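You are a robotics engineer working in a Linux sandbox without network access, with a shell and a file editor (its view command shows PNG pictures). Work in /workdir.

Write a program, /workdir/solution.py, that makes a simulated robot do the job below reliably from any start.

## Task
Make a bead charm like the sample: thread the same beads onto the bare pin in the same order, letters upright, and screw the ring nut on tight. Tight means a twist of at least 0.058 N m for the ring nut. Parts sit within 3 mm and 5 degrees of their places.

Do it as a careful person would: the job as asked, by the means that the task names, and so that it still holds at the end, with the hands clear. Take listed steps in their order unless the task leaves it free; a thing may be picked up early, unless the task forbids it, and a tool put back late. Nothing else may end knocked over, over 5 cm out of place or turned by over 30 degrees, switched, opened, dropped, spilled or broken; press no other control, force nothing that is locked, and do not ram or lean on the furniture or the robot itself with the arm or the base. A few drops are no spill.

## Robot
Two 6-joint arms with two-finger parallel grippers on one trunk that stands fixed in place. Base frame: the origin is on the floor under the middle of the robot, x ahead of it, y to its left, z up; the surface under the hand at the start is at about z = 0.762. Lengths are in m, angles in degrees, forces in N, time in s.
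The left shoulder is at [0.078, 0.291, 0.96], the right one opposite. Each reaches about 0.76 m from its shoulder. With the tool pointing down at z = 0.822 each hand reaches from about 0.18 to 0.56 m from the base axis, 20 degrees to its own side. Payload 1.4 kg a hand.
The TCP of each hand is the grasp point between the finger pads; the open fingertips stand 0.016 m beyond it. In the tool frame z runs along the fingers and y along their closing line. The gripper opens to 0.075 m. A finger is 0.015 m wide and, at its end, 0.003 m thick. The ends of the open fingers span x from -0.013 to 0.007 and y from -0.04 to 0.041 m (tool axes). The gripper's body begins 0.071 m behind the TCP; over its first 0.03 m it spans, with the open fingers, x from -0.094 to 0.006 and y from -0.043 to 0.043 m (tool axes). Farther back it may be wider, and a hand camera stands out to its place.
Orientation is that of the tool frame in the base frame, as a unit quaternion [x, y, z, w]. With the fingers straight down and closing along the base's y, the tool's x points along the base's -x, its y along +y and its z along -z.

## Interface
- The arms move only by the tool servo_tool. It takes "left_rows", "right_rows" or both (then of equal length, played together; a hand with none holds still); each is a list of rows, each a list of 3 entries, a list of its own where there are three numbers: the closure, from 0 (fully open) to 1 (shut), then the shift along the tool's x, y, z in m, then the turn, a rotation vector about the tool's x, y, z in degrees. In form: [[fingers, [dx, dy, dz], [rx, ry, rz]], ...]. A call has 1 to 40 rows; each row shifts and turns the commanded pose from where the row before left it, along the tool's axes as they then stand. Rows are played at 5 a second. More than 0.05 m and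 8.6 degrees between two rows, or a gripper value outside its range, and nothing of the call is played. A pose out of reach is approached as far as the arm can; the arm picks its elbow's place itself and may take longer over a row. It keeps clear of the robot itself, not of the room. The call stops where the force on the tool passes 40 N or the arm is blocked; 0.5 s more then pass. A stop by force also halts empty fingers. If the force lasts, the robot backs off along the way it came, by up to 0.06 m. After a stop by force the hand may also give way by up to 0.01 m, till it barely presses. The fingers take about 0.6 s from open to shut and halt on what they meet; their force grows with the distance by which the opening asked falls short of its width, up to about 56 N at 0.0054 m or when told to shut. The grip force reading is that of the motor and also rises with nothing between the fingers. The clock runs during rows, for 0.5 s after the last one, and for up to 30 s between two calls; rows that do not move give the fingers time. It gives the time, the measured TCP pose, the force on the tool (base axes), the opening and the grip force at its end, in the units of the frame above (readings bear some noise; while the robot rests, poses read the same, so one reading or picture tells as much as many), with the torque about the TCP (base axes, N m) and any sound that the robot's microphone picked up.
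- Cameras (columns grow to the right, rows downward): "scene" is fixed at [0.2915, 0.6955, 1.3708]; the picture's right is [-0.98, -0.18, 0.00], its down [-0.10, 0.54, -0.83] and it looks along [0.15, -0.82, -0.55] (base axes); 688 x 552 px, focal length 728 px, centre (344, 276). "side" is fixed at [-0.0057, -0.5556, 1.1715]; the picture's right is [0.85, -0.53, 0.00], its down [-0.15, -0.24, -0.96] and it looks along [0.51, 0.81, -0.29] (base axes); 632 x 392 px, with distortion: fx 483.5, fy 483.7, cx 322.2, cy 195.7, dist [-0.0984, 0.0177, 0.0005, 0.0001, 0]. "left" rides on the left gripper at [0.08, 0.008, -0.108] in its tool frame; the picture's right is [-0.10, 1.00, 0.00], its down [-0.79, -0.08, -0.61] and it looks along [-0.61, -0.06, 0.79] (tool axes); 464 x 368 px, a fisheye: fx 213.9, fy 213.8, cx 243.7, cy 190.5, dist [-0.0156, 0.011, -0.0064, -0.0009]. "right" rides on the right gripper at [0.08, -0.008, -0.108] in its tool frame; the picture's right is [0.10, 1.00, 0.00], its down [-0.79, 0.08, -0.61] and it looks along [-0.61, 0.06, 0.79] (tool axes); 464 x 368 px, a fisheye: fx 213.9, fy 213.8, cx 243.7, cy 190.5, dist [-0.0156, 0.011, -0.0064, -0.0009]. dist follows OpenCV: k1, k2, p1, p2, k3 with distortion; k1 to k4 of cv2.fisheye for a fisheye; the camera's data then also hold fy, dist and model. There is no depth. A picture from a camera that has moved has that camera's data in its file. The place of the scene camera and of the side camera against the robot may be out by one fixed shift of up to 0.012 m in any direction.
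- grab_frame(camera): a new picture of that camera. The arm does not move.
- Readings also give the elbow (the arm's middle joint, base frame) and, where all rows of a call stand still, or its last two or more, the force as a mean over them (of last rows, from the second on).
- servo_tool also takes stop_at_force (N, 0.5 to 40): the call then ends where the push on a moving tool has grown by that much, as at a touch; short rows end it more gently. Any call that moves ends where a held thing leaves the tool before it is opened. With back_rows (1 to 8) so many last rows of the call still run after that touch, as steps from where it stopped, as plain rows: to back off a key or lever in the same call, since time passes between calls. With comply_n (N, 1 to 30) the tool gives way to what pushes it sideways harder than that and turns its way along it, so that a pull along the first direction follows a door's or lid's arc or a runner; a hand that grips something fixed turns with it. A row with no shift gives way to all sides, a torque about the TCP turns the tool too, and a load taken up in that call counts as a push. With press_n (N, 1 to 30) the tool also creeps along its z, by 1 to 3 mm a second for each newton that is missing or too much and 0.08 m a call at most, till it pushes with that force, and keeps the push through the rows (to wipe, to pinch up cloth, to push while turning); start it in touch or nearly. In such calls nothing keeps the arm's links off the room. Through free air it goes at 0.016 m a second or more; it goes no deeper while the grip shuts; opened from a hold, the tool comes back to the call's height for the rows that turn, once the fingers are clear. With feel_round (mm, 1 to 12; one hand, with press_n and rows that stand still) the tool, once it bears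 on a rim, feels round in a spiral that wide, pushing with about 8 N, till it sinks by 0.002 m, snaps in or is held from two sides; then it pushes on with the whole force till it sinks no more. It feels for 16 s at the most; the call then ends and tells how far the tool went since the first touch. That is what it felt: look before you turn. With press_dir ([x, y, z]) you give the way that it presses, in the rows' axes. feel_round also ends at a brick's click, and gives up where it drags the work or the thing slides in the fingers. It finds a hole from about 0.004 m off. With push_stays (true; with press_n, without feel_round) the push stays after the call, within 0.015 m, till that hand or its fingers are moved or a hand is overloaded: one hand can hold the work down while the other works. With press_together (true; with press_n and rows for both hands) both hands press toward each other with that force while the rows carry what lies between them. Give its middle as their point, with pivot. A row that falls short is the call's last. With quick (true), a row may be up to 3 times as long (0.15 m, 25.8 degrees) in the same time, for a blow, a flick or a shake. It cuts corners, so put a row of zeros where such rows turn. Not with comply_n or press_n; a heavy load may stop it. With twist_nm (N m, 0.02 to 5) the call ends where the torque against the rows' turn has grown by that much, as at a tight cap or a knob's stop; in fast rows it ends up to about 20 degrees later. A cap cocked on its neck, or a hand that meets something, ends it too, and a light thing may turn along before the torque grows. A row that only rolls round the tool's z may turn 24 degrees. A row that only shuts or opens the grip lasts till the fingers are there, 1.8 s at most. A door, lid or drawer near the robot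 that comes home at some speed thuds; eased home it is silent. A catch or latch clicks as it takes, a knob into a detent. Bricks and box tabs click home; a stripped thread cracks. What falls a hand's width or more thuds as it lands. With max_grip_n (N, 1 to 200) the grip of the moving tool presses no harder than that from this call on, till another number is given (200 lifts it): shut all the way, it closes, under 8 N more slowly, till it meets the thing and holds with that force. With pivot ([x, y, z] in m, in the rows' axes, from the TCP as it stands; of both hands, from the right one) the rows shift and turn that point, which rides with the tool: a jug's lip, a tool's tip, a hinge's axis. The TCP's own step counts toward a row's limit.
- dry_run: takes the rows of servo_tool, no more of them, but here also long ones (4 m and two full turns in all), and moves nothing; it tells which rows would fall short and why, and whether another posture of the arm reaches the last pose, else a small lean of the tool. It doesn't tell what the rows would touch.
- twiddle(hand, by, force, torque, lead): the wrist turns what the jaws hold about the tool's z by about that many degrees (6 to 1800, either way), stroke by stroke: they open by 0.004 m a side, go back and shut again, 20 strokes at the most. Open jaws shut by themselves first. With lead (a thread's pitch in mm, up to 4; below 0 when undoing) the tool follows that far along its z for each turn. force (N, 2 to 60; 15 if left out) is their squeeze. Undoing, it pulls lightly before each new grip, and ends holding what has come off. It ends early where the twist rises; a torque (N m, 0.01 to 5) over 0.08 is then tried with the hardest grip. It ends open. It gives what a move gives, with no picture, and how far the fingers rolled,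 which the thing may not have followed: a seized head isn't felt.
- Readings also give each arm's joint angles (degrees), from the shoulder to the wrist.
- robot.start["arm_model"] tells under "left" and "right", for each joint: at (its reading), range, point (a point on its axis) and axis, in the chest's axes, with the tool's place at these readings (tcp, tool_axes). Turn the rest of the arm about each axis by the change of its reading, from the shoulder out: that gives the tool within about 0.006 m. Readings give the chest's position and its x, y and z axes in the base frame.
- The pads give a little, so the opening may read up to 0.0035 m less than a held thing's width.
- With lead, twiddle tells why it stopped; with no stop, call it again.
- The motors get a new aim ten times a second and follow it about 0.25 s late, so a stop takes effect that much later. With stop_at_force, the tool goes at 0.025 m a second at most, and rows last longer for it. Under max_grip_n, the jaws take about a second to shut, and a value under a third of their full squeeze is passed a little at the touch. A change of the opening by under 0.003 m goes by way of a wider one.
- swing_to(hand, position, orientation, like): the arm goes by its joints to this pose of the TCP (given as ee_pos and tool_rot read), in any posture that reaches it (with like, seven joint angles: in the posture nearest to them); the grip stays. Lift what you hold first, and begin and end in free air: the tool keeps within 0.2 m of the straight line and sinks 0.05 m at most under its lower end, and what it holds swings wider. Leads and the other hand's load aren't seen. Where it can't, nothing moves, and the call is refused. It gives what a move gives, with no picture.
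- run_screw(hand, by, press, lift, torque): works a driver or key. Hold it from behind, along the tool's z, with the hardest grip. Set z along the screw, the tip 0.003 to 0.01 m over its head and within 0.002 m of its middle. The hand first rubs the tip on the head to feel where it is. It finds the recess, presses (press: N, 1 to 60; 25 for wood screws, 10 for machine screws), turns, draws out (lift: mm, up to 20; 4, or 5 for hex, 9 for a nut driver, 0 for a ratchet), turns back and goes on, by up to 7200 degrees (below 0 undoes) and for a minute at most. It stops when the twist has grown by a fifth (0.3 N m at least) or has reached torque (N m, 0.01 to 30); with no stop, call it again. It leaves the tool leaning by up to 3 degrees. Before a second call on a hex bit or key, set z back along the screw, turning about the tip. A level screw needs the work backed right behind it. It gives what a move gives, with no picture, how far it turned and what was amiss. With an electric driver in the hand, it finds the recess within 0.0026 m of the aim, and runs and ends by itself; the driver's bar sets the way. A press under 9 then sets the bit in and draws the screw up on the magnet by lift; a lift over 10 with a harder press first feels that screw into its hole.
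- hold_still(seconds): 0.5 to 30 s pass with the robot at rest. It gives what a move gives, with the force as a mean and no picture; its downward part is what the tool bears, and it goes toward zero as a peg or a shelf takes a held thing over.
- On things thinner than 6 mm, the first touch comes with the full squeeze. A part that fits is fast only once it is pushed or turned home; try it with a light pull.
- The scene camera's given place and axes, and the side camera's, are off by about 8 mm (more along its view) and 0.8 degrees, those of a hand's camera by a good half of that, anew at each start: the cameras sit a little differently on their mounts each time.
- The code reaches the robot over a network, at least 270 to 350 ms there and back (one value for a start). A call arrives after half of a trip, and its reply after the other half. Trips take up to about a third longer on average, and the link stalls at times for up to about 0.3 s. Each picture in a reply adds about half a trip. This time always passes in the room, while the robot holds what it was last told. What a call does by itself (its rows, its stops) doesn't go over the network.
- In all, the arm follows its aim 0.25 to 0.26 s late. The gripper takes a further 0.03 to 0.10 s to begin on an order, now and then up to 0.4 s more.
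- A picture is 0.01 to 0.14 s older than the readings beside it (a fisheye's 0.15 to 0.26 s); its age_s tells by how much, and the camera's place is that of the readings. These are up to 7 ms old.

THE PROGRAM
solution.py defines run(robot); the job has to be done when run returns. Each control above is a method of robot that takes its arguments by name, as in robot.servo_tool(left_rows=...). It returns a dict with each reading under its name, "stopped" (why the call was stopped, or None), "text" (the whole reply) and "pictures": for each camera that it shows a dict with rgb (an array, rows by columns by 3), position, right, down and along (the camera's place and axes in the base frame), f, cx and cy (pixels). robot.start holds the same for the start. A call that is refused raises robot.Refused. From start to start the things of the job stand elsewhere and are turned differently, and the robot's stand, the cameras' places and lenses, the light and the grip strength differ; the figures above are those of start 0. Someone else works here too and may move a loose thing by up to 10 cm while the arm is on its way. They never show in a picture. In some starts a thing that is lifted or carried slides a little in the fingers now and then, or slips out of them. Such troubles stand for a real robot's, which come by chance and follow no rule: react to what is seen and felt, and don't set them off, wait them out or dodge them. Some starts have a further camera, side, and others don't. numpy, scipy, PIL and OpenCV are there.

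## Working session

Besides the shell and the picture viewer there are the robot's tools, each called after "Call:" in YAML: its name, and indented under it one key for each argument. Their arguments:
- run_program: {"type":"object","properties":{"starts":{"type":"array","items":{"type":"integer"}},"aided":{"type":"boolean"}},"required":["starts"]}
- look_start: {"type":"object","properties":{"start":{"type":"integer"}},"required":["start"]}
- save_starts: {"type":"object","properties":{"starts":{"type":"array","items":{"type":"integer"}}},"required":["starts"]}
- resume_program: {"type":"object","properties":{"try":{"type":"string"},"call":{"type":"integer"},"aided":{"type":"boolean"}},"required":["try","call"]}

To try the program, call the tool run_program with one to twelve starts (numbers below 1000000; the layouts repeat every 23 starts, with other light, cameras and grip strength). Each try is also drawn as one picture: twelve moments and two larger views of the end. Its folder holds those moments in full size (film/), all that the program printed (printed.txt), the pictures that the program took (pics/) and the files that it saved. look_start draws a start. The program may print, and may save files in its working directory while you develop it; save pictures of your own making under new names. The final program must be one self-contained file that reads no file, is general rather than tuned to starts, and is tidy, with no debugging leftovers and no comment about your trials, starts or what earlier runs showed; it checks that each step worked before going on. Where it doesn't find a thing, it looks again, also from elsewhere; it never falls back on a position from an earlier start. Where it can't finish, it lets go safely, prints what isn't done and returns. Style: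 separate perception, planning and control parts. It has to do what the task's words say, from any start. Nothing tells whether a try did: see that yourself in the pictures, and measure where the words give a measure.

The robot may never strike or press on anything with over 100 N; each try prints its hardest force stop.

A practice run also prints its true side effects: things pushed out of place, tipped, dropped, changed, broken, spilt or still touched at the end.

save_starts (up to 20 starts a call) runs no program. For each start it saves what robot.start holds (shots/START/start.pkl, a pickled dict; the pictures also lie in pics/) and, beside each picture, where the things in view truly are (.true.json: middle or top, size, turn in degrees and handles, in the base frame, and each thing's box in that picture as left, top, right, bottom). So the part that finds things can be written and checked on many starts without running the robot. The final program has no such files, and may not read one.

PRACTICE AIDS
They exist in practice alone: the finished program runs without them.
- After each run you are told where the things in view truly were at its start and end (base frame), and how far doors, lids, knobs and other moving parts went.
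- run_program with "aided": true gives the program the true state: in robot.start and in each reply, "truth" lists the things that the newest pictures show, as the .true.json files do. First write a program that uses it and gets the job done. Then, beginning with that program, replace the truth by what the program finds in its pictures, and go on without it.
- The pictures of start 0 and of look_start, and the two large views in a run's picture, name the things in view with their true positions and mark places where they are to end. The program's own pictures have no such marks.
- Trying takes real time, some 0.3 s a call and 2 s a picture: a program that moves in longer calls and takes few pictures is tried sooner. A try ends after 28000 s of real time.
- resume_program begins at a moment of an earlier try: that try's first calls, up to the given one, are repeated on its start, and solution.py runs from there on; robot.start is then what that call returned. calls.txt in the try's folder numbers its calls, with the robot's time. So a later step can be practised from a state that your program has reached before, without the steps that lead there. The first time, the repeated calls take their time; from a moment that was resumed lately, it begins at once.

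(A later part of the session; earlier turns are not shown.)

```bash
cd /workdir && cat src/50_control.py dev/log.py dev/aid.py; cat ev3.py
```

```text
# ======================================================================================
# Control
# ======================================================================================

def read_pose(reply, side):
    return Pose(np.array(reply[f"{side}_ee_pos"]), Rotation.from_quat(reply[f"{side}_tool_rot"]).as_matrix())


class Hand:
    """Moves one hand to true poses, making up for the arm's errors and for the friction in its joints."""
    FRICTION = np.array([0.17, 0.8, 0.55, 0.85, 0.45, 0.3])
    SLACK = np.array([0.12, 0.7, 0.3, 0.6, 0.3, 0.2])
    ROW_SHIFT, ROW_TURN, CALL_ROWS = 0.04, 7.0, 40

    def __init__(self, robot, side, gauge):
        self.robot, self.side, self.gauge = robot, side, gauge
        start = robot.start
        self.linkage = Linkage(np.array(start["chest position"]) + (0.06, 0.3 * SIDES[side], 0))
        camera = View(start["pictures"][side], FULL_OPENING).pose
        self.model = gauge.add_arm(self.linkage, read_pose(start, side).inverse() @ camera)
        self.reply = start
        self.joints = self.linkage.joints(read_pose(start, side))
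        self.lead = np.zeros(6)
        self.play = np.zeros(6)
        self.closure = 0.0

    @property
    def pose(self):
        return self.model.hand(self.joints, self.play)

    @property
    def opening(self):
        return self.reply[f"{self.side}_opening"]

    def _note(self, reply, commanded):
        """Take in a reply; `lead` is how far each joint's command stands ahead of it."""
        joints = self.linkage.joints(read_pose(reply, self.side))
        self.play = self.play * np.exp(-(joints - self.joints) ** 2 / 15 ** 2)
        self.reply, self.joints = reply, joints
        self.lead = np.clip(commanded - joints, -self.FRICTION, self.FRICTION) * (not reply["stopped"])

    def _steps(self, commands):
        """The shifts and turns from each joint command to the next, and their lengths in rows."""
        poses = self.linkage.tool(commands)
        steps = poses[:-1].inverse() @ poses[1:]
        turns = to_rotvec(steps.R)
        return steps.p, turns, np.maximum(np.linalg.norm(steps.p, axis=1) / self.ROW_SHIFT,
                                          np.linalg.norm(turns, axis=1) / self.ROW_TURN)

    def _play(self, commands, **options):
        """Send joint commands, one to a row where they fit; gives why the arm stopped early, or None."""
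        commands = np.vstack([self.joints + self.lead, commands])
        splits = (self._steps(commands)[2] / 1.15).astype(int) + 1
        commands = np.vstack([commands[0]] + [np.linspace(a, b, n + 1)[1:] for a, b, n in zip(commands, commands[1:], splits)])
        for first in range(0, len(commands) - 1, self.CALL_ROWS):
            chunk = commands[first:first + self.CALL_ROWS + 1]
            rows = [[self.closure, shift.tolist(), rotation.tolist()] for shift, rotation, _ in zip(*self._steps(chunk))]
            reply = self.robot.servo_tool(**{f"{self.side}_rows": rows}, **options)
            self._note(reply, chunk[-1])
            if reply["stopped"]:
                return reply["stopped"]
        return None

    def follow(self, path, speed=1.0, **options):
        """Run through a dense path of joint readings, easing in and out."""
        path = np.vstack([self.joints, path])
        along = np.r_[0, np.cumsum(self._steps(path)[2] / speed + 1e-9)]
        ramp = [share for share in (0.15, 0.5) if along[-1] > 4 * share]
        shares = np.r_[ramp[1:], np.ones(max(int(np.ceil(along[-1] - sum(ramp + ramp[1:]))), 1)), ramp[::-1]]
        marks = np.r_[0, np.cumsum(shares)] * along[-1] / shares.sum()
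        aims = np.column_stack([np.interp(marks, along, column) for column in path.T])
        leads, anchor = [self.lead], aims[0]
        for aim in aims[1:]:
            moved = np.abs(aim - anchor) > 0.15
            leads.append(np.where(moved, np.sign(aim - anchor) * self.FRICTION, leads[-1]))
            anchor = np.where(moved, aim, anchor)
        return self._play((aims + leads)[1:], **options)

    def travel(self, waypoints, **options):
        """Go through waypoints given as joint readings."""
        corners = np.vstack([self.joints, waypoints])
        return self.follow(np.vstack([np.linspace(a, b, 20)[1:] for a, b in zip(corners, corners[1:])]), **options)

    def move(self, target, **options):
        """Take the hand to a true pose along a straight line."""
        line = self.pose.toward(target, np.linspace(0, 1, 12)[1:])
        return self.follow(self.model.joints(line, self.play), **options)

    def step_joints(self, change, rows=1, **options):
        """Turn some joints a little and leave the others at rest in their friction."""
        slack = self.SLACK * np.sign(change)
        lead = np.where(change * (self.lead - slack) < 0, slack, self.lead)
        return self._play(self.joints + lead + np.linspace(0, change, rows + 1)[1:], **options)

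    def nudge(self, point, target, across, along, tries=7):
        """Bring a point that rides with the hand near a target, using as few of the three big joints as will do."""
        weights = 1 / np.array([across, across, along])
        for left in range(tries, -1, -1):
            hand, pivots, axes = self.model.chain(self.joints, self.play)
            error = (target - hand.apply(point)) * weights
            arrived = norm(error[:2]) < 1 and abs(error[2]) < 1
            if arrived or not left:
                return arrived
            slopes = (np.cross(np.radians(axes), hand.apply(point) - pivots) * weights).T
            choices = [np.linalg.pinv(slopes * (used + (0, 0, 0))) @ error for used in product((0, 1), repeat=3) if any(used)]
            change = min(choices, key=lambda c: norm(slopes @ c - error) ** 2 + 0.3 * np.sum(np.abs(c) > 1e-6))
            self.step_joints(change.round(6))

    def set_fingers(self, opening, rows=1, **options):
        self.closure = float(np.clip(1 - opening / FULL_OPENING, 0, 1))
        self._play([self.joints + self.lead] * rows, **options)

    def shoot(self):
        view = View(self.robot.grab_frame(camera=self.side)["pictures"][self.side], self.opening)
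        shot = Shot(self.model, view, self.joints, play=self.play)
        shot.refresh()
        return shot


import pickle as _pickle
np.set_printoptions(precision=4, suppress=True, linewidth=170)
class Tap:
    """records every call"""
    def __init__(s, robot):
        s._r = robot; s.start = robot.start; s.Refused = robot.Refused; s.log = [('start', {}, robot.start, '')]; s.tag = ''
        s.truth = {t['name']: t for t in robot.start.get('truth', [])}
    def __getattr__(s, name):
        f = getattr(s._r, name)
        def call(**kw):
            r = f(**kw); s.log.append((name, kw, r, s.tag))
            for t in r.get('truth', []) or []: s.truth[t['name']] = t
            return r
        return call
    def save(s):
        out = []
        for n, kw, r, tag in s.log:
            r = dict(r); r['pictures'] = {c: dict(p, rgb=cv2.imencode('.png', np.asarray(p['rgb']))[1]) for c, p in r.get('pictures', {}).items()}
            out.append((n, kw, r, tag))
        _pickle.dump(out, open('log.pkl', 'wb'))

SURVEY = [(0.30, 0.28, -10, 10, 75), (0.30, 0.10, -20, 14, 30), (0.42, 0.08, -5, 35, 75), (0.38, 0.15, 30, 32, 10),
          (0.46, 0.30, -5, 35, 50), (0.44, 0.28, -65, 35, 75)]
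ORDER = ['black disc bead','teal barrel bead','green letter bead','yellow letter bead','orange letter bead','pink letter bead','white disc bead','purple round bead']
SH = dict(disc=DISC, barrel=BARREL, letter=CUBE, round=ROUND, nut=NUT)
CORNER = dict(disc=1.5, barrel=3, letter=3, round=2.5, nut=15.5)
_f = open('notes.txt', 'w')
def say(*a): print(*a, file=_f, flush=True)
def calibrate_truth(g,shots,T):
    marks={}
    for n,t in T.items():
        if n.endswith('bead') or n=='ring nut':
            marks[n]=(g.add_landmark(t['centre'],[.5*MM]*3),HUES[n.split()[0] if n!='ring nut' else 'gold'])
    for gate in (8,4,2,1): associate(g,shots,marks,gate)
    return marks
def associate(g,shots,marks,gate):
    for sh in shots:
        sh.sightings={}
        for n,(m,hue) in marks.items():
            v=sh.view.pose.inverse().apply(m.place); d=norm(v)
            c=[(angle_between(b.ray,v),k) for k,b in enumerate(sh.blobs) if b.hue==hue and .008<b.spread*d<.03]
            if c and min(c)[0]<gate: sh.sight(m,sh.blobs[min(c)[1]].ray*d,1*MM)
    g.adjust(shots,(gate*4,gate*2))
def park(h): return h.model.joints(Pose(np.array([0.28, 0.32 * SIDES[h.side], CRUISE_Z]), tool_frame(0, 15)))
def survey(robot):
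    g = Gauge(); H = {s: Hand(robot, s, g) for s in SIDES}
    for h in H.values():
        p = h.pose
        if p.p[2] < 1.0: h.move(Pose(np.r_[p.p[:2], CRUISE_Z], tool_frame(h.joints[0], 32)))
    for h in H.values(): h.travel([park(h)])
    robot.tag = 'survey'
    for s, h in H.items():
        shots = []
        for x, y, az, lean, op in SURVEY:
            q = h.model.joints(Pose(np.array([x, y * SIDES[s], CRUISE_Z]), tool_frame(az * SIDES[s], lean)))
            h.closure = 1 - op / 75; r = h.travel([q]); shots.append(h.shoot())
        h.closure = 0; h.travel([park(h)])
        h.model.mount = fit_mount([x.view for x in shots], h.model.mount)
        for x in shots: x.view.hide_hand(h.model.mount); x.blobs = find_blobs(x.view); x.refresh()
        g.shots += shots
    marks = calibrate_truth(g, g.shots, robot.truth)
    return g, H, marks
def obstacles(T, skip=()):
    posts = []
    for n, t in T.items():
        c = t['centre']
        if n in skip: continue
        if n == 'sample charm': posts += [(c[0], c[1], 0.05, 0.79), (c[0], c[1], 0.015, 0.975)]
        elif n == 'charm pin': posts += [(c[0], c[1], 0.034, 0.78), (c[0], c[1], 0.013, 0.787), (c[0], c[1], 0.004, 0.936)]
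        elif n.endswith('bead') or n == 'ring nut': posts += [(c[0], c[1], 0.012, t['foot_top_z'][1])]
    P = chart_points(0); b = T['charm pin']['centre']
    return Obstacles(posts, [(distance_to((P[..., 1] > b[1] + 0.31) & (P[..., 0] < b[0] + 0.1)), 0.82), (distance_to(P[..., 0] < 0.175), 0.845)])
def settle(h, target, tol=0.3*MM, n=6):
    es = []
    for k in range(n):
        e = norm(h.pose.p - target.p); es.append(round(e * 1e3, 2))
        if e < tol: break
        h.move(target)
    return es
def plan(H, T, n):
    t = T[n]; shape = SH[n.split()[1]]; c = np.array(t['centre']); ob = obstacles(T, [n]); ob2 = obstacles(T, [n, 'charm pin'] + ORDER); best = None
    azs = np.arange(-130, 131, 10.) if shape in (DISC, ROUND, BARREL) else wrap(t['yaw'] + np.arange(4) * 90.) if shape is CUBE else wrap(t['yaw'] + np.arange(2) * 180.)
    op = (4 * MM + 16 * MM if shape is NUT else shape.width + 14 * MM); tip = np.r_[T['charm pin']['centre'][:2], PIN_TIP_Z]
    for s, h in H.items():
        for lean in range(25, 56, 5):
            pinch = pinch_point(lean, (23.7 * MM if shape is NUT else shape.height / 2) - CORNER[shape.name] * MM)
            cc = c + (6.2 * MM * UP if shape is NUT else 0)
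            R = tool_frame(azs, lean); cost = ((lean - 35) / 10) ** 2 + np.zeros(len(azs))
            for up in (0, 0.02, 0.06):
                q = h.model.joints(Pose(cc + up * UP - R @ pinch, R)); ends, rest = ob.arm_gaps(h.model, q, op)
                cost += 10 * shortfall(ends.min(1), 0.005) + 10 * shortfall(rest.min(1), 0.012) + 10 * shortfall(h.linkage.leeway(q), 5) + ((azs - q[:, 0]) / 80) ** 2
            a2 = np.arange(-120, 121, 10.); R2 = tool_frame(a2, lean)
            q = h.model.joints(Pose(tip + (shape.height / 2 + 0.01) * UP - R2 @ pinch, R2))
            c2 = 20 * shortfall(h.linkage.leeway(q), 12) + 20 * shortfall(np.hstack(ob2.arm_gaps(h.model, q, op)).min(1), 0.03) + ((a2 - q[:, 0]) / 40) ** 2
            k, k2 = np.argmin(cost), np.argmin(c2)
            if best is None or cost[k] + c2[k2] < best[0]: best = cost[k] + c2[k2], h, azs[k], lean, a2[k2], pinch, op, cc
    return best
def tr(robot, n): t = robot.truth[n]; return np.array(t['centre']) * 1e3, t['yaw'], t['tilt']
def pick(robot, g, H, marks, n, grip=25):
    T = dict(robot.truth); cost, h, az, lean, az2, pinch, op, c = plan(H, T, n); shape = SH[n.split()[1]]
    say('==', n, h.side, 'cost %.1f' % cost, az, lean, az2)
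    for o in H.values():
        if o is not h and np.abs(o.joints - park(o)).max() > 5: o.travel(plan_route(o.model, obstacles(T), o.joints, park(o), 0.05))
    R = tool_frame(az, lean); G = Pose(c - R @ pinch, R); h.closure = 1 - op / FULL_OPENING
    robot.tag = 'look ' + n
    h.travel(plan_route(h.model, obstacles(T), h.joints, h.model.joints(G.shifted(0.045 * UP)), op))
    sh = h.shoot(); sh.view.hide_hand(h.model.mount); sh.blobs = find_blobs(sh.view); g.shots.append(sh)
    if norm(np.array(robot.truth[n]['centre']) - T[n]['centre']) > 0.003:
        say('moved'); marks.pop(n, None); return pick(robot, g, H, marks, n, grip)
    for gate in (3, 1.5): associate(g, [sh], marks, gate)
    h.play = sh.play; marks.pop(n, None)
    robot.tag = 'near ' + n; h.move(G.shifted(0.02 * UP)); say('settle', settle(h, G.shifted(0.02 * UP), 0.6 * MM)); h.shoot()
    robot.tag = 'down ' + n; r = h.move(G, speed=0.2); say('down', r, (h.pose.p - G.p) * 1e3, settle(h, G, 0.6 * MM)); h.shoot()
    robot.tag = 'grip ' + n; h.set_fingers(0, rows=6, max_grip_n=grip); h.shoot(); say('grip', h.opening, h.reply[h.side + '_grasp_force'], tr(robot, n), (h.pose.p - G.p) * 1e3)
    held = h.pose.inverse().apply(np.array(robot.truth[n]['centre']))
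    robot.tag = 'lift ' + n; r = h.move(G.shifted(0.05 * UP), speed=0.5); h.shoot(); say('lift', r, h.opening, tr(robot, n), h.pose.apply(held) * 1e3)
    return h, lean, az2, held, op, shape
def thread(robot, H, n, h, lean, az2, held, op, shape):
    T = dict(robot.truth); tip = np.r_[T['charm pin']['centre'][:2], PIN_TIP_Z]; R = tool_frame(az2, lean)
    want = tip + (shape.height / 2 + 0.008) * UP; A = Pose(want - R @ held, R)
    robot.tag = 'over ' + n
    r = h.travel(plan_route(h.model, obstacles(T, [n]), h.joints, h.model.joints(A.shifted(0.015 * UP)), shape.width, np.r_[held, shape.radius])); h.shoot(); say('over', r, h.opening)
    h.move(A)
    for k in range(4):
        es = settle(h, A); h.shoot(); e = want - robot.truth[n]['centre']; say('align', es, e * 1e3, tr(robot, n))
        if norm(e) < 0.9 * MM: break
        A = A.shifted(e)
    robot.tag = 'insert ' + n
    for dz in (6, 10, 14, 19):
        r = h.move(A.shifted(-dz * MM * UP), speed=0.1, stop_at_force=12); h.shoot()
        say('ins', dz, r, (h.pose.p - A.p) * 1e3, tr(robot, n), h.reply[h.side + '_contact_force'])
        if r: break
    return A
def release(robot, n, h, op):
    robot.tag = 'release ' + n
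    h.set_fingers(op, rows=4); h.shoot(); say('released', tr(robot, n), [l for l in h.reply['text'].split('\n') if 'sound' in l or 'heard' in l])
    h.move(h.pose.shifted(0.04 * UP)); h.shoot(); say('after', tr(robot, n), robot.truth['charm pin'])
def run(robot):
    robot = Tap(robot)
    try: go(robot)
    finally: robot.save()
from mt import *
import sys
def survey_of(run):
    st,P=raw(run); sc=Scene(); shots=[]
    for s in SIDES:
        link=Linkage(np.array(st['chest position'])+(0.06,0.3*SIDES[s],0)); given=read_pose(st,s).inverse()@View(st['pictures'][s],0).pose
        S=[(View(p,r[s+'_opening']),r) for c,p,r,tag,T in P if c==s and tag=='survey']
        arm=sc.gauge.add_arm(link,fit_mount([v for v,r in S],given))
        for v,r in S: sh=Shot(arm,v,link.joints(read_pose(r,s))); sh.refresh(); shots.append(sh)
    return sc,shots,[T for c,p,r,tag,T in P if tag=='survey'][-1]
def rigid(A,B):
    a,b=A.mean(0),B.mean(0); z=np.sum(((A-a)[:,0]-1j*(A-a)[:,1])*((B-b)[:,0]+1j*(B-b)[:,1])); R=turn(UP,np.degrees(np.angle(z))); return Pose((b-R@a)*[1,1,0],R)
def align(sc,T):
    tr={n:np.array(t['centre']) for n,t in T.items() if n in KIND}
    pairs=[(th.mark.place,c) for th in sc.things for n,c in tr.items() if HUES[KIND[n].colour]==th.hue and th.hue not in('warm','white','black') and norm(th.mark.place-c)<.06]
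    return rigid(*map(np.array,zip(*pairs))),tr
if __name__=='__main__':
  ims=[]
  for run in RUNS[int(sys.argv[1])::2]:
    sc,shots,T=survey_of(run); t0=time.time(); ok=sc.survey(shots); t1=time.time()-t0
    X,tr=align(sc,T); E=[];B=[]; extra=[]; left=dict(tr)
    for th in sc.things:
        p=X.apply(th.pose.p); n=str(th.kind)
        if norm(tr[n]-p)<.012 and n in left: E.append(norm((tr[n]-p)[:2])); left.pop(n); B.append(th.belief)
        else: extra.append('%s %s %d %.2f'%(n[:-5],(p*1e3).astype(int),sum(th.mark in s.sightings for s in shots),th.belief))
    order,w=read_stack([s.view for s in shots],sc.sample)
    print(run[9:],ok,'%.0fs'%t1,'err',np.percentile(E,[50,100])*1e3,'tip',(X.apply(sc.tip.place)-T['charm pin']['centre'])[:2]*1e3,sum(sc.tip in s.sightings for s in shots),'B %.2f'%min(B),'smp',(X.apply(sc.sample)-T['sample charm']['centre'])[:2]*1e3,''.join(k.letter or k.colour[0] for k in order),'%.2f'%w,'MISS'*bool(left),list(left) or '',extra or '')
    P=chart_points(TABLE_Z); num=0;den=1e-6
    for s in shots: px=s.view.project(P); w=s.view.is_clear(px)/np.linalg.norm(P-s.view.pose.p,axis=-1)**6; num=num+w[...,None]*sample(s.view.rgb,px); den=den+w[...,None]
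    im=(num/den).astype(np.uint8)[...,::-1].copy(); im[abs(sc.board)<.002]=(255,0,0); im[abs(sc.clutter)<.002]=(0,0,255)
    for th in sc.things: cv2.circle(im,tuple(chart_cells(th.mark.place).astype(int)),6,(0,255,0))
    ims.append(im[40:440,20:280].transpose(1,0,2)[::-1,::-1])
  pickle.dump(ims,open('ims%s.pkl'%sys.argv[1],'wb'))
```

```bash
cd /workdir && cat dev/aid2.py dev/e9.py dev/e10.py dev/m13.py; cat fake.py nt.sh ld.py prep.py mt.py; ls runs | tail -30; ls dev
```

```text
def settle(h, target, tol=0.8*MM, n=6):
    ok = h.nudge(np.zeros(3), target.p, 0.8 * MM, 1.0 * MM); return ok, (h.pose.p - target.p) * 1e3
def thread(robot, H, n, h, lean, az2, held, op, shape):
    T = dict(robot.truth); tip = np.r_[T['charm pin']['centre'][:2], PIN_TIP_Z]; R = tool_frame(az2, lean)
    foot = held - shape.height / 2 * (R.T @ UP); A = Pose(tip + 0.008 * UP - R @ foot, R)
    robot.tag = 'over ' + n
    r = h.travel(plan_route(h.model, obstacles(T, [n]), h.joints, h.model.joints(A.shifted(0.02 * UP)), shape.width, np.r_[held, shape.radius])); h.shoot(); say('over', r, h.opening)
    h.move(A, speed=0.4); es = []
    for k in range(12):
        robot.tag = 'hover ' + n
        for up in (7, 4):
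            ok = h.nudge(foot, tip + up * MM * UP + (np.mean(es, 0) if es else 0), 0.5 * MM if up == 4 else MM, 1.5 * MM); h.shoot()
            es.append(h.pose.apply(held) - robot.truth[n]['centre'])
        say('hover', ok, tr(robot, n), np.mean(es, 0) * 1e3)
        robot.tag = 'peck ' + n; p0 = h.pose.apply(foot)
        r = h.step_joints(np.eye(6)[1] * np.degrees((p0[2] - tip[2] + 0.008) / norm((tip - h.linkage.base)[:2])), rows=3); h.shoot()
        say('peck', r, (h.pose.apply(foot) - p0) * 1e3, tr(robot, n), tr(robot, 'charm pin'))
        if robot.truth[n]['centre'][2] - shape.height / 2 < tip[2] - 0.003: break
        h.move(A)
    if shape is not NUT:
        robot.tag = 'in ' + n
        r = h.move(A.shifted(-(0.008 + (0.013 if n != ORDER[-1] else 0.008)) * UP), speed=0.2); h.shoot(); say('in', r, tr(robot, n), tr(robot, 'charm pin'))
    return A
def settle(h, target, tol=0.8*MM, n=6):
    ok = h.nudge(np.zeros(3), target.p, 0.8 * MM, 1.0 * MM); return ok, (h.pose.p - target.p) * 1e3
def thread(robot, H, n, h, lean, az2, held, op, shape):
    T = dict(robot.truth); tip = np.r_[T['charm pin']['centre'][:2], PIN_TIP_Z]; R = tool_frame(az2, lean)
    foot = held - shape.height / 2 * (R.T @ UP); A = Pose(tip + 0.008 * UP - R @ foot, R)
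    robot.tag = 'over ' + n
    r = h.travel(plan_route(h.model, obstacles(T, [n]), h.joints, h.model.joints(A.shifted(0.02 * UP)), shape.width, np.r_[held, shape.radius])); h.shoot(); say('over', r, h.opening)
    h.move(A, speed=0.4); es = []
    for k in range(12):
        robot.tag = 'hover ' + n
        for up in (7, 4):
            ok = h.nudge(foot, tip + up * MM * UP + (np.mean(es, 0) if es else 0), 0.5 * MM if up == 4 else MM, 1.5 * MM); h.shoot()
            es.append(h.pose.apply(held) - robot.truth[n]['centre'])
        say('hover', ok, tr(robot, n), np.mean(es, 0) * 1e3)
        robot.tag = 'peck ' + n; p0 = h.pose.apply(foot)
        r = h.step_joints(np.eye(6)[1] * np.degrees((p0[2] - tip[2] + 0.008) / norm((tip - h.linkage.base)[:2])), rows=3); h.shoot()
        say('peck', r, (h.pose.apply(foot) - p0) * 1e3, tr(robot, n), tr(robot, 'charm pin'))
        if robot.truth[n]['centre'][2] - shape.height / 2 < tip[2] - 0.003: break
        h.move(A)
    if shape is not NUT:
        robot.tag = 'in ' + n
        r = h.move(A.shifted(-(0.008 + (0.013 if n != ORDER[-1] else 0.008)) * UP), speed=0.2); h.shoot(); say('in', r, tr(robot, n), tr(robot, 'charm pin'))
    return A
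def go(robot):
    g, H, marks = survey(robot)
    for n in ORDER + ['ring nut']:
        h, lean, az2, held, op, shape = pick(robot, g, H, marks, n)
        thread(robot, H, n, h, lean, az2, held, op, shape)
        release(robot, n, h, op)
    _pickle.dump({s: (h.model.errors, h.model.mount.p, h.model.mount.R) for s, h in H.items()}, open('model.pkl', 'wb'))
def go(robot):
    n = 'ring nut'; T0 = dict(START_TRUTH); T0.update(robot.truth); robot.truth = T0
    g, H = resumed(robot); say([tr(robot, b)[0][2] for b in ORDER])
    h, lean, az2, held, op, shape = pick(robot, g, H, {}, n); thread(robot, H, n, h, lean, az2, held, op, shape)
    off = h.pose.apply(held) - robot.truth[n]['centre']; lean = 45
    pinch = pinch_point(lean, 8.2 * MM)
    def at(az):
        c = np.r_[robot.truth['charm pin']['centre'][:2], robot.truth[n]['centre'][2] + 6.2 * MM] + off
        R = tool_frame(az, lean); return Pose(c - R @ pinch, R)
    def state(w):
        r = h.reply; say(w, 'az %.0f' % heading(np.cross(h.pose.R[:, 1], UP)), tr(robot, n), tr(robot, 'charm pin')[1:], 'op %.1f' % (h.opening * 1e3), r['left_grasp_force'], np.array(r['left_torque']) * 100, r.get('heard', ''))
    h.set_fingers(0.04, rows=3); h.shoot(); state('let go'); h.move(at(az2), speed=.3); hi, lo = az2, -90
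    def stroke(hi, lo, grip, twist, speed):
        h.follow(h.model.joints(at(np.linspace(heading(np.cross(h.pose.R[:, 1], UP)), hi, 30))))
        h.nudge(pinch, at(hi).apply(pinch), 1.2 * MM, 1.5 * MM); h.shoot()
        h.set_fingers(0, rows=5, max_grip_n=grip); h.shoot(); state('shut')
        A = h.pose; c = at(hi).apply(pinch)
        P = [A.turned(turn(UP, a), c).shifted(a / 360 * MM * UP) for a in np.linspace(0, lo - hi, 30)[1:]]
        r = h.follow(np.array([h.model.joints(p) for p in P]), speed=speed, twist_nm=twist); h.shoot(); state('turn')
        if r: say('   ', twist, r)
        h.set_fingers(0.04, rows=2); h.shoot(); state('open'); return r
    stops = 0
    for k in range(34):
        robot.tag = 'stroke %d' % k
        if robot.truth[n]['centre'][2] < 0.93: return
        r = stroke(hi, lo, 10, 0.06, 0.6); hi = lo + 45 + (robot.truth[n]['yaw'] - lo - 45) % 90
        stops += bool(r) and robot.truth[n]['centre'][2] < 0.9445
        if stops >= 2: break
    for twist in (0.04, 0.06, 0.08, 0.1, 0.13, 0.16, 0.2, 0.25, 0.3, 0.4, 0.5, 0.7):
        if robot.truth[n]['centre'][2] < 0.93: return
        hi = lo + 25 + (robot.truth[n]['yaw'] - lo - 25) % 180
        if hi > 35: hi -= 90
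        stroke(hi, hi - 30, 200, twist, 0.2)
MODEL={'left': [[0.5504023729637345, -0.34623378221426604, -0.2908070114220298, -0.33511876361346743, 1.6392904231407932, 3.750200935974768, 0.0, 0.07314357517946594, 0.03903130479640462, 0.396682977170339, 0.44537325490583524, 0.014457379810059406, 0.10731084367273148, 0.29449795753825336, 0.27881785197376463, 0.0012697845677628664, 6.388169595331574e-05, -0.0014435935994182862, 0.0002701254662531672, -0.0002568161602984543, 8.096594391263692e-05], [0.07598111009052597, 0.011119057260147478, -0.10165354922120097], [[-0.09668793930453229, -0.7863789315906642, -0.6101308206797693], [0.995314742832849, -0.07643522218019218, -0.05921333895200171], [-7.136261665022563e-05, -0.6129974166018894, 0.7900849081882193]]], 'right': [[-1.2995570068676987, 1.490442117912586, -0.13462008725501579, 1.784119571837866, -0.8339928640226635, 2.797931437010139, 0.0, 0.022078797627025654, 0.0286495360934924, 0.660517252553406, 0.02748845779088778, -0.010339602416970723, -0.3489706606138079, -0.009872729126004886, 0.4780304687970067, -0.0007573416232306915, -0.0012491484623869298, -0.0015796550461366471, 0.003011541479124961, 0.0001758005555567449, 0.005702189693047836], [0.08138740569169423, -0.004182348760824822, -0.10729046747902714], [[0.1009131522790225, -0.7869603030621022, -0.6086953401345504], [0.994888282279321, 0.08210945704955568, 0.058782164355613564], [0.0037204140111026344, -0.6115157548807981, 0.791223508278258]]]}
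def resumed(robot):
    robot.start = dict(robot.start, pictures={s: robot.grab_frame(camera=s)['pictures'][s] for s in SIDES})
    g = Gauge(); H = {s: Hand(robot, s, g) for s in SIDES}
    for s, h in H.items():
        e, p, R = map(np.array, MODEL[s]); h.model.errors = e; h.model.mount = Pose(p, R); h.closure = 1 - h.opening / FULL_OPENING
    return g, H
START_TRUTH={'black disc bead': {'name': 'black disc bead', 'centre': [0.41, 0.055, 0.796], 'size': [0.026, 0.025, 0.012], 'yaw': 174.0, 'tilt': 0, 'foot_top_z': [0.79, 0.802]}, 'teal barrel bead': {'name': 'teal barrel bead', 'centre': [0.41, 0.055, 0.813], 'size': [0.019, 0.018, 0.022], 'yaw': -101.0, 'tilt': 0, 'foot_top_z': [0.802, 0.824]}, 'green letter bead': {'name': 'green letter bead', 'centre': [0.41, 0.056, 0.833], 'size': [0.018, 0.018, 0.018], 'yaw': -40.0, 'tilt': 0, 'foot_top_z': [0.824, 0.842]}, 'yellow letter bead': {'name': 'yellow letter bead', 'centre': [0.41, 0.056, 0.851], 'size': [0.018, 0.018, 0.018], 'yaw': -49.0, 'tilt': 0, 'foot_top_z': [0.842, 0.86]}, 'orange letter bead': {'name': 'orange letter bead', 'centre': [0.411, 0.055, 0.869], 'size': [0.018, 0.018, 0.018], 'yaw': -131.0, 'tilt': 0, 'foot_top_z': [0.86, 0.878]}, 'pink letter bead': {'name': 'pink letter bead', 'centre': [0.409, 0.055, 0.887], 'size': [0.018, 0.018, 0.018], 'yaw': -132.0, 'tilt': 0, 'foot_top_z': [0.878, 0.896]}, 'white disc bead': {'name': 'white disc bead', 'centre': [0.41, 0.054, 0.902], 'size': [0.026, 0.025, 0.012], 'yaw': -145.0, 'tilt': 0, 'foot_top_z': [0.896, 0.908]}, 'purple round bead': {'name': 'purple round bead', 'centre': [0.41, 0.055, 0.917], 'size': [0.022, 0.021, 0.019], 'yaw': -142.0, 'tilt': 0, 'foot_top_z': [0.908, 0.927]}, 'ring nut': {'name': 'ring nut', 'centre': [0.396, -0.114, 0.779], 'size':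 [0.023, 0.016, 0.035], 'yaw': 124.0, 'tilt': 0, 'foot_top_z': [0.762, 0.797]}, 'red round bead': {'name': 'red round bead', 'centre': [0.358, 0.23, 0.777], 'size': [0.022, 0.021, 0.019], 'yaw': -91.0, 'tilt': 0, 'foot_top_z': [0.768, 0.787]}, 'yellow disc bead': {'name': 'yellow disc bead', 'centre': [0.303, 0.175, 0.774], 'size': [0.026, 0.025, 0.012], 'yaw': -90.0, 'tilt': 0, 'foot_top_z': [0.768, 0.78]}, 'bead board': {'name': 'bead board', 'centre': [0.385, 0.23, 0.765], 'size': [0.17, 0.225, 0.006], 'yaw': -90.0, 'tilt': 0, 'foot_top_z': [0.762, 0.768]}, 'white letter bead': {'name': 'white letter bead', 'centre': [0.413, 0.285, 0.777], 'size': [0.018, 0.018, 0.018], 'yaw': -82.0, 'tilt': 0, 'foot_top_z': [0.768, 0.786]}, 'blue barrel bead': {'name': 'blue barrel bead', 'centre': [0.468, 0.23, 0.779], 'size': [0.019, 0.018, 0.022], 'yaw': -99.0, 'tilt': 0, 'foot_top_z': [0.768, 0.79]}, 'charm pin': {'name': 'charm pin', 'centre': [0.41, 0.055, 0.855], 'size': [0.018, 0.021, 0.162], 'yaw': -90.0, 'tilt': 0, 'foot_top_z': [0.774, 0.936]}, 'sample charm': {'name': 'sample charm', 'centre': [0.61, -0.051, 0.866], 'size': [0.08, 0.06, 0.209], 'yaw': -127.0, 'tilt': 0, 'foot_top_z': [0.762, 0.971]}, 'folder': {'name': 'folder', 'centre': [0.345, 0.533, 0.8], 'size': [0.32, 0.24, 0.012], 'yaw': -93.0, 'tilt': 0, 'foot_top_z': [0.794, 0.806]}}
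"""kinematic stand-in for the robot: checks that a program runs"""
import sys,time,numpy as np
from scipy.spatial.transform import Rotation as Ro
from tr import *
class Fake:
    class Refused(Exception): pass
    def __init__(s,n):
        s.start=start(n); s.start['truth']=list(truth(n).values()); s.r=dict(s.start); s.n=0; s.rows=0
    def servo_tool(s,left_rows=None,right_rows=None,**kw):
        s.r=dict(s.r,stopped=None,pictures={}); s.n+=1
        for h,rows in (('left',left_rows),('right',right_rows)):
            if not rows: continue
            assert len(rows)<=40; s.rows+=len(rows)
            p=np.array(s.r[h+'_ee_pos']);R=Ro.from_quat(s.r[h+'_tool_rot'])
            for g,d,w in rows:
                assert np.linalg.norm(d)<=.05 and np.linalg.norm(w)<=8.6,(d,w)
                p=p+R.apply(d);R=R*Ro.from_rotvec(w,degrees=True)
            s.r[h+'_ee_pos']=p;s.r[h+'_tool_rot']=R.as_quat();s.r[h+'_opening']=.075*(1-g)
        return s.r
    def grab_frame(s,camera): return dict(pictures={camera:s.start['pictures'][camera]})
if __name__=='__main__':
    import solution
    f=Fake(int(sys.argv[1])); t=time.time(); solution.run(f); print(f.n,f.rows,time.time()-t)
sed -e 's/array//g' -e 's/\(\.[0-9]\)[0-9]*/\1/g' -e 's/[](),[]/ /g' -e 's/\. / /g' -e 's/  */ /g' -e 's/None //' $1/notes.txt | cut -c1-${2:-130}
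import pickle,cv2,numpy as np
def load(run):
    L=pickle.load(open(run+'/log.pkl','rb'))
    for n,kw,r,tag in L:
        for p in r.get('pictures',{}).values(): p['rgb']=cv2.imdecode(p['rgb'],1)
    return L
import glob
from lib import *
np.set_printoptions(precision=2,suppress=True,linewidth=170)
RUNS=sorted(glob.glob('runs/005_*')+glob.glob('runs/006_*'),key=lambda r:int(r.split('start')[1]))
def raw(run):
    "start reply, [(side, picture, last reply, tag, truth)]"
    L=load(run); last=L[0][2]; out=[]; T={t['name']:t for t in last.get('truth',[])}
    for n,kw,r,tag in L[1:]:
        if 'left_ee_pos' in r: last=r
        for t in r.get('truth',[]) or []: T[t['name']]=t
        for c,p in r.get('pictures',{}).items(): out.append((c,p,last,tag,dict(T)))
    return L[0][2],out
"""cache: shots with poses calibrated by the truth"""
from ld import *
from an12 import calibrate_truth
import pickle,sys
def shots_of(run):
    st,P=raw(run); g=Gauge(); out=[]; arms={}
    for s in SIDES:
        link=Linkage(np.array(st['chest position'])+(0.06,0.3*SIDES[s],0))
        given=read_pose(st,s).inverse()@View(st['pictures'][s],0).pose
        arms[s]=g.add_arm(link,fit_mount([View(p,r[s+'_opening']) for c,p,r,tag,T in P if c==s and tag=='survey'],given))
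    T0=[T for c,p,r,tag,T in P if tag=='survey'][-1]
    for c,p,r,tag,T in P:
        v=View(p,r[c+'_opening']); v.hide_hand(arms[c].mount); sh=Shot(arms[c],v,arms[c].linkage.joints(read_pose(r,c)),find_blobs(v)); sh.refresh()
        v.tones=None; v.rgb=None; out.append((sh,c,p,r,tag,T))
    g.shots=[o[0] for o in out if o[4]=='survey' or o[4].startswith('look')]
    calibrate_truth(g,g.shots,T0)
    for o in out: o[0].refresh()
    return [dict(pic=p,side=c,opening=r[c+'_opening'],tag=tag,T=T,cam=(sh.view.pose.p,sh.view.pose.R),mount=(sh.arm.mount.p,sh.arm.mount.R),joints=sh.joints) for sh,c,p,r,tag,T in out]
def view_of(d):
    v=View(d['pic'],d['opening']); v.pose=Pose(*d['cam']); v.hide_hand(Pose(*d['mount'])); return v
def cached(run): return pickle.load(open(run+'/shots.pkl','rb'))
if __name__=='__main__':
    for run in sys.argv[1:] or RUNS+['runs/008_start0','runs/013_start4']:
        S=shots_of(run)
        for d in S: d['pic']={k:v for k,v in d['pic'].items()}
        pickle.dump(S,open(run+'/shots.pkl','wb'))
from prep import *
from mont import mont
import time
KIND={str(k):k for k in BEADS+[RING_NUT]}
def tpose(t): return Pose(np.array(t['centre']),turn(UP,t['yaw']))
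def fitp(v,k,g,shift=4*MM,tilt=10,spin=None):
    spin=(10 if k.shape in(CUBE,NUT) else 0) if spin is None else spin
    P=Patch(v,g.p,k.shape.radius+5*MM); P.tighten(k,g,9); s=P.scan(k,g,4.5*MM); P.tighten(k,s,3.5); m=P.refine(k,g,shift,tilt,spin,s)
    P.tighten(k,m.pose,2.6); m=P.refine(k,g,shift,tilt,spin,m.pose)
    return P,m
def show(P,m,z=3):
    a=P.view.rgb[P.window].copy(); b=a.copy(); ix=(P.pixels-P.grid[0,0]).astype(int); b[ix[:,1],ix[:,0]]=(P._paint(m.kind,m.pose)[1].clip(0)*P.exposure)**(1/2.2)
    im=np.vstack([x[::-1,::-1] for x in (a,b,128+3*(a-b))])
    return cv2.resize(np.clip(im,0,255).astype(np.uint8)[...,::-1],(int(im.shape[1]*168/a.shape[0]),168*3),interpolation=cv2.INTER_CUBIC)
if __name__=='__main__':
  S=cached('runs/013_start4'); ims=[]
  for tag in ['look','hover']:
    for n,k in KIND.items():
        d=[d for d in S if d['tag']==tag+' '+n]
        if not d: continue
        d=d[0]; v=view_of(d); g=tpose(d['T'][n]); t=time.time(); P,m=fitp(v,k,g); ims.append(show(P,m))
        ray=shortest_turn(UP,v.pose.inverse().apply(g.p)).T@v.pose.R.T
        print(tag,n,ray@(m.pose.p-g.p)*1e3,to_rotvec(m.pose.R@g.R.T),'%.0f %.2f %.2fs'%(m.cost,m.gain,time.time()-t))
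  mont(ims,9,'v/a.png')
003_start0
004_start4
005_start15
005_start4
006_start1
006_start11
006_start12
006_start13
006_start17
006_start19
006_start21
006_start22
006_start3
006_start5
006_start8
006_start9
007_start4
008_start0
009_start0
010_start0
011_start0
011_start9
012_start4
013_start4
014_start4
015_start4
016_start4
aid.py
aid2.py
e10.py
e3.py
e4.py
e5.py
e6.py
e7.py
e8.py
e9.py
log.py
m13.py
```

View /workdir/start0/pics/000_scene.png

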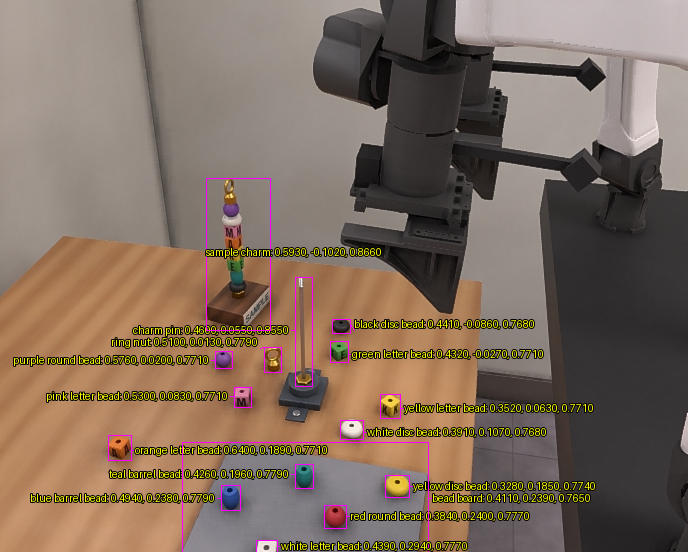

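```bash
cd /workdir && sh nt.sh runs/013_start4 | grep -E "^(==|peck|in |grip)" | cut -c1-110; sh nt.sh runs/016_start4 | grep -v -E "^(open|shut)" | head -50 | cut -c1-120; cat ev2.py | head -30
```

```text
== black disc bead right cost 0.1 80.0 35 50.0
grip 0.0 21.6 241 241 768 -154.0 0 -0.9 0.6 0.0 
peck -0.3 1.3 -10.5 411 56 938 175.0 3 410 55 855 -90.0 0 
in 411 55 927 175.0 2 410 55 855 -90.0 0 
== teal barrel bead right cost 0.0 40.0 35 50.0
grip 0.0 25.7 415 -50 773 -106.0 0 0.3 -1.0 -1.8 
peck -1.0 -1.8 -12.1 409 55 940 -97.0 1 410 55 855 -90.0 0 
in 409 56 936 -96.0 1 410 55 855 -90.0 0 
== green letter bead right cost 1.8 90.0 40 50.0
grip 0.0 21.0 475 17 771 0.0 0 -0.8 0.1 -0.1 
peck 3.6 3.8 -4.7 412 60 945 -39.0 0 410 55 855 -90.0 0 
peck -0.3 0.6 -11.4 408 55 936 -40.0 2 410 55 855 -90.0 0 
in 412 59 934 -40.0 1 411 57 855 -90.0 1 
== yellow letter bead left cost 0.3 -16.0 35 -40.0
grip 0.0 20.9 351 82 772 -16.0 0 0.6 -0.7 1.1 
peck 0.5 -0.1 -8.3 410 55 940 -40.0 2 410 55 855 -90.0 0 
in 415 53 934 -39.0 1 412 54 855 -90.0 2 
== orange letter bead left cost 17.5 39.0 50 -40.0
grip 0.0 26.3 318 342 771 -50.0 0 1.9 -0.4 0.3 
peck -0.6 0.0 -15.4 410 55 934 -130.0 2 410 55 855 -90.0 0 
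in 411 55 929 -130.0 1 410 55 855 -90.0 0 
== pink letter bead left cost 0.7 -80.0 35 -40.0
grip 0.0 26.0 336 -4 771 -170.0 0 0.3 1.0 -0.3 
peck -0.5 0.3 -10.8 410 55 939 -130.0 1 410 55 855 -90.0 0 
in 412 54 935 -130.0 1 411 54 855 -90.0 1 
== white disc bead right cost 0.0 50.0 35 50.0
grip 0.0 21.3 433 183 774 -144.0 0 -1.2 1.1 -1.5 
peck -2.5 -0.6 -13.4 410 54 935 -144.0 1 410 55 855 -90.0 0 
in 411 55 931 -144.0 1 410 55 855 -90.0 0 
== purple round bead left cost 0.1 0.0 35 -40.0
grip 0.0 25.7 603 199 772 -102.0 1 -2.3 0.0 -2.6 
peck -0.2 1.0 -11.0 410 55 938 -142.0 2 410 55 855 -90.0 0 
in 410 56 931 -142.0 1 410 55 855 -90.0 0 
== ring nut left cost 0.0 -56.0 35 -40.0
grip 0.0 27.6 396 -114 780 124.0 1 0.7 -0.3 1.6 
peck -0.4 0.1 -9.0 409 55 949 140.0 0 410 55 855 -90.0 0 
 np.float64 796.0 np.float64 813.0 np.float64 833.0 np.float64 851.0 np.float64 869.0 np.float64 887.0 np.float64 902.0 
== ring nut left cost 0.0 -56.0 35 -40.0
settle np.True_ 0.1 0.2 0.4 
down -0.1 0.6 3.5 np.True_ 0.3 -0.2 -0.2 
grip 0.0 27.8 402 -120 781 120.0 3 1.9 -3.1 2.6 
lift 0.0 398 -115 820 121.0 2 396.8 -115.4 820.8 
over 0.0
hover True 409 54 957 137.0 2 1.2 2.2 -3.4 
peck -0.1 0.0 -7.9 409 53 949 137.0 1 410 54 855 -90.0 1 
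let go az -40 410 55 949 137.0 0 -90.0 0 op 40.3 0.1 -1 5 -3 
turn az -90 409 52 949 87.0 1 -92.0 1 op 3.5 13.8 -8 2 2 
turn az -89 411 59 949 2.0 1 -91.0 1 op 20.9 10.8 2 -5 7 
turn az -90 407 61 949 -92.0 2 -91.0 2 op 3.8 12.8 2 -9 11 
turn az -89 413 60 949 -177.0 2 -91.0 2 op 20.4 6.7 3 -9 6 
turn az -89 411 61 948 97.0 2 -91.0 2 op 14.4 9.7 -3 -7 7 
turn az -90 410 57 948 1.0 1 -92.0 1 op 20.5 11.2 2 -1 6 
turn az -3 409 55 948 -5.0 0 -88.0 0 op 3.6 14.0 -8 -5 3 
 0.0 stopped in row 3 left hand : the held thing left the tool; the commanded pose is now the measured one
turn az -90 411 60 948 -89.0 2 -91.0 2 op 15.0 12.9 -1 -11 8 
turn az -90 411 59 948 -179.0 1 -92.0 1 op 20.7 7.5 2 -4 2 
turn az -90 408 61 948 95.0 2 -91.0 2 op 14.1 11.1 1 -8 5 
turn az -90 410 59 947 2.0 1 -91.0 1 op 20.8 7.2 -1 -5 4 
turn az -89 408 60 947 -92.0 2 -91.0 2 op 4.0 12.2 2 2 4 
turn az -12 410 58 947 -102.0 1 -91.0 1 op 20.4 9.0 -6 -5 -5 
 0.0 stopped in row 4 left hand : the torque grew by the amount asked; the commanded pose is now the measured one
turn az -89 412 60 947 -178.0 2 -91.0 2 op 20.5 6.4 2 -7 9 
turn az -89 410 54 947 88.0 0 -93.0 0 op 3.5 8.7 2 -6 -1 
turn az -90 410 59 946 2.0 2 -91.0 2 op 20.6 10.2 1 -8 2 
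turn az -90 411 61 946 -88.0 2 -91.0 2 op 15.0 11.4 1 -10 5 
turn az -90 411 60 946 -180.0 2 -91.0 2 op 20.3 7.0 6 -9 7 
turn az -89 411 53 946 88.0 1 -92.0 1 op 3.8 12.8 -7 0 3 
turn az -90 411 58 946 2.0 1 -92.0 1 op 20.9 11.3 6 -10 8 
turn az -10 407 55 946 -13.0 1 -90.0 1 op 3.3 52.9 -4 6 6 
 0.0 stopped in row 4 left hand : the held thing left the tool; the commanded pose is now the measured one
turn az -45 407 58 946 -48.0 1 -90.0 1 op 4.3 6.3 -7 3 -4 
 0.0 stopped in row 9 left hand : the held thing left the tool; the commanded pose is now the measured one
turn az -90 412 60 945 -179.0 2 -91.0 2 op 20.4 9.4 0 -17 3 
turn az -68 411 51 945 108.0 1 -90.0 1 op 3.3 52.3 -7 3 0 
 0.0 stopped in row 18 left hand : the held thing left the tool; the commanded pose is now the measured one
turn az -89 409 61 945 1.0 2 -91.0 2 op 20.8 11.8 2 -8 4 
turn az -90 410 61 945 -82.0 2 -91.0 2 op 14.8 8.8 2 -11 2 
turn az -90 412 58 944 -178.0 1 -92.0 1 op 20.2 14.0 -2 -9 2 
turn az -32 410 54 944 145.0 0 -89.0 0 op 3.5 20.0 -3 0 -4 
 0.0 stopped in row 11 left hand : the torque grew by the amount asked; the commanded pose is now the measured one
turn az -64 412 49 944 115.0 2 -91.0 2 op 3.6 12.7 1 9 -2 
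 0.0 stopped in row 9 left hand : the torque grew by the amount asked; the commanded pose is now the measured one
turn az -73 408 48 944 105.0 2 -92.0 2 op 3.3 53.1 -11 -2 3 
 0.0 stopped in row 8 left hand : the torque grew by the amount asked; the commanded pose is now the measured one
turn az 13 409 57 944 103.0 1 -93.0 1 op 20.2 52.9 1 1 7 
 0.0 stopped in row 4 left hand : the torque grew by the amount asked; the commanded pose is now the measured one
from mt import *
ims=[]; E=[]; rng=np.random.default_rng(0)
for run in ['runs/008_start0','runs/013_start4']+RUNS[:7]:
    for d in cached(run):
        w=d['tag'].split()[0]
        if w not in('over','hover','survey') or (w=='hover' and rng.random()<.5): continue
        if 'charm pin' not in d['T']: continue
        v=view_of(d); tip=np.r_[d['T']['charm pin']['centre'][:2],PIN_TIP_Z]; c=v.project(tip)
        if norm(tip-v.pose.p)>.26 or not v.is_clear(c[None])[0]: continue
        p,s=find_pin_tip(v,tip+rng.normal(0,1.5*MM,3),8*MM,3*MM); q=v.project(p); E.append((s,*(v.pose.R.T@(p-tip))[:2]*1e3))
        M=np.float32([[-3,0,3*q[0]+45],[0,-3,3*q[1]+35]]); im=cv2.warpAffine(v.rgb,M,(90,130),flags=cv2.INTER_CUBIC).clip(0,255).astype(np.uint8)[...,::-1].copy()
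        im[35,[*range(15,30),*range(60,75)]]=(0,0,255); im[15:33:2,45]=(0,0,255); cv2.putText(im,'%.2f'%s,(0,10),0,.4,(0,255,0)); ims.append(im)
mont(ims,17,'v/b.png'); print(len(ims))
```

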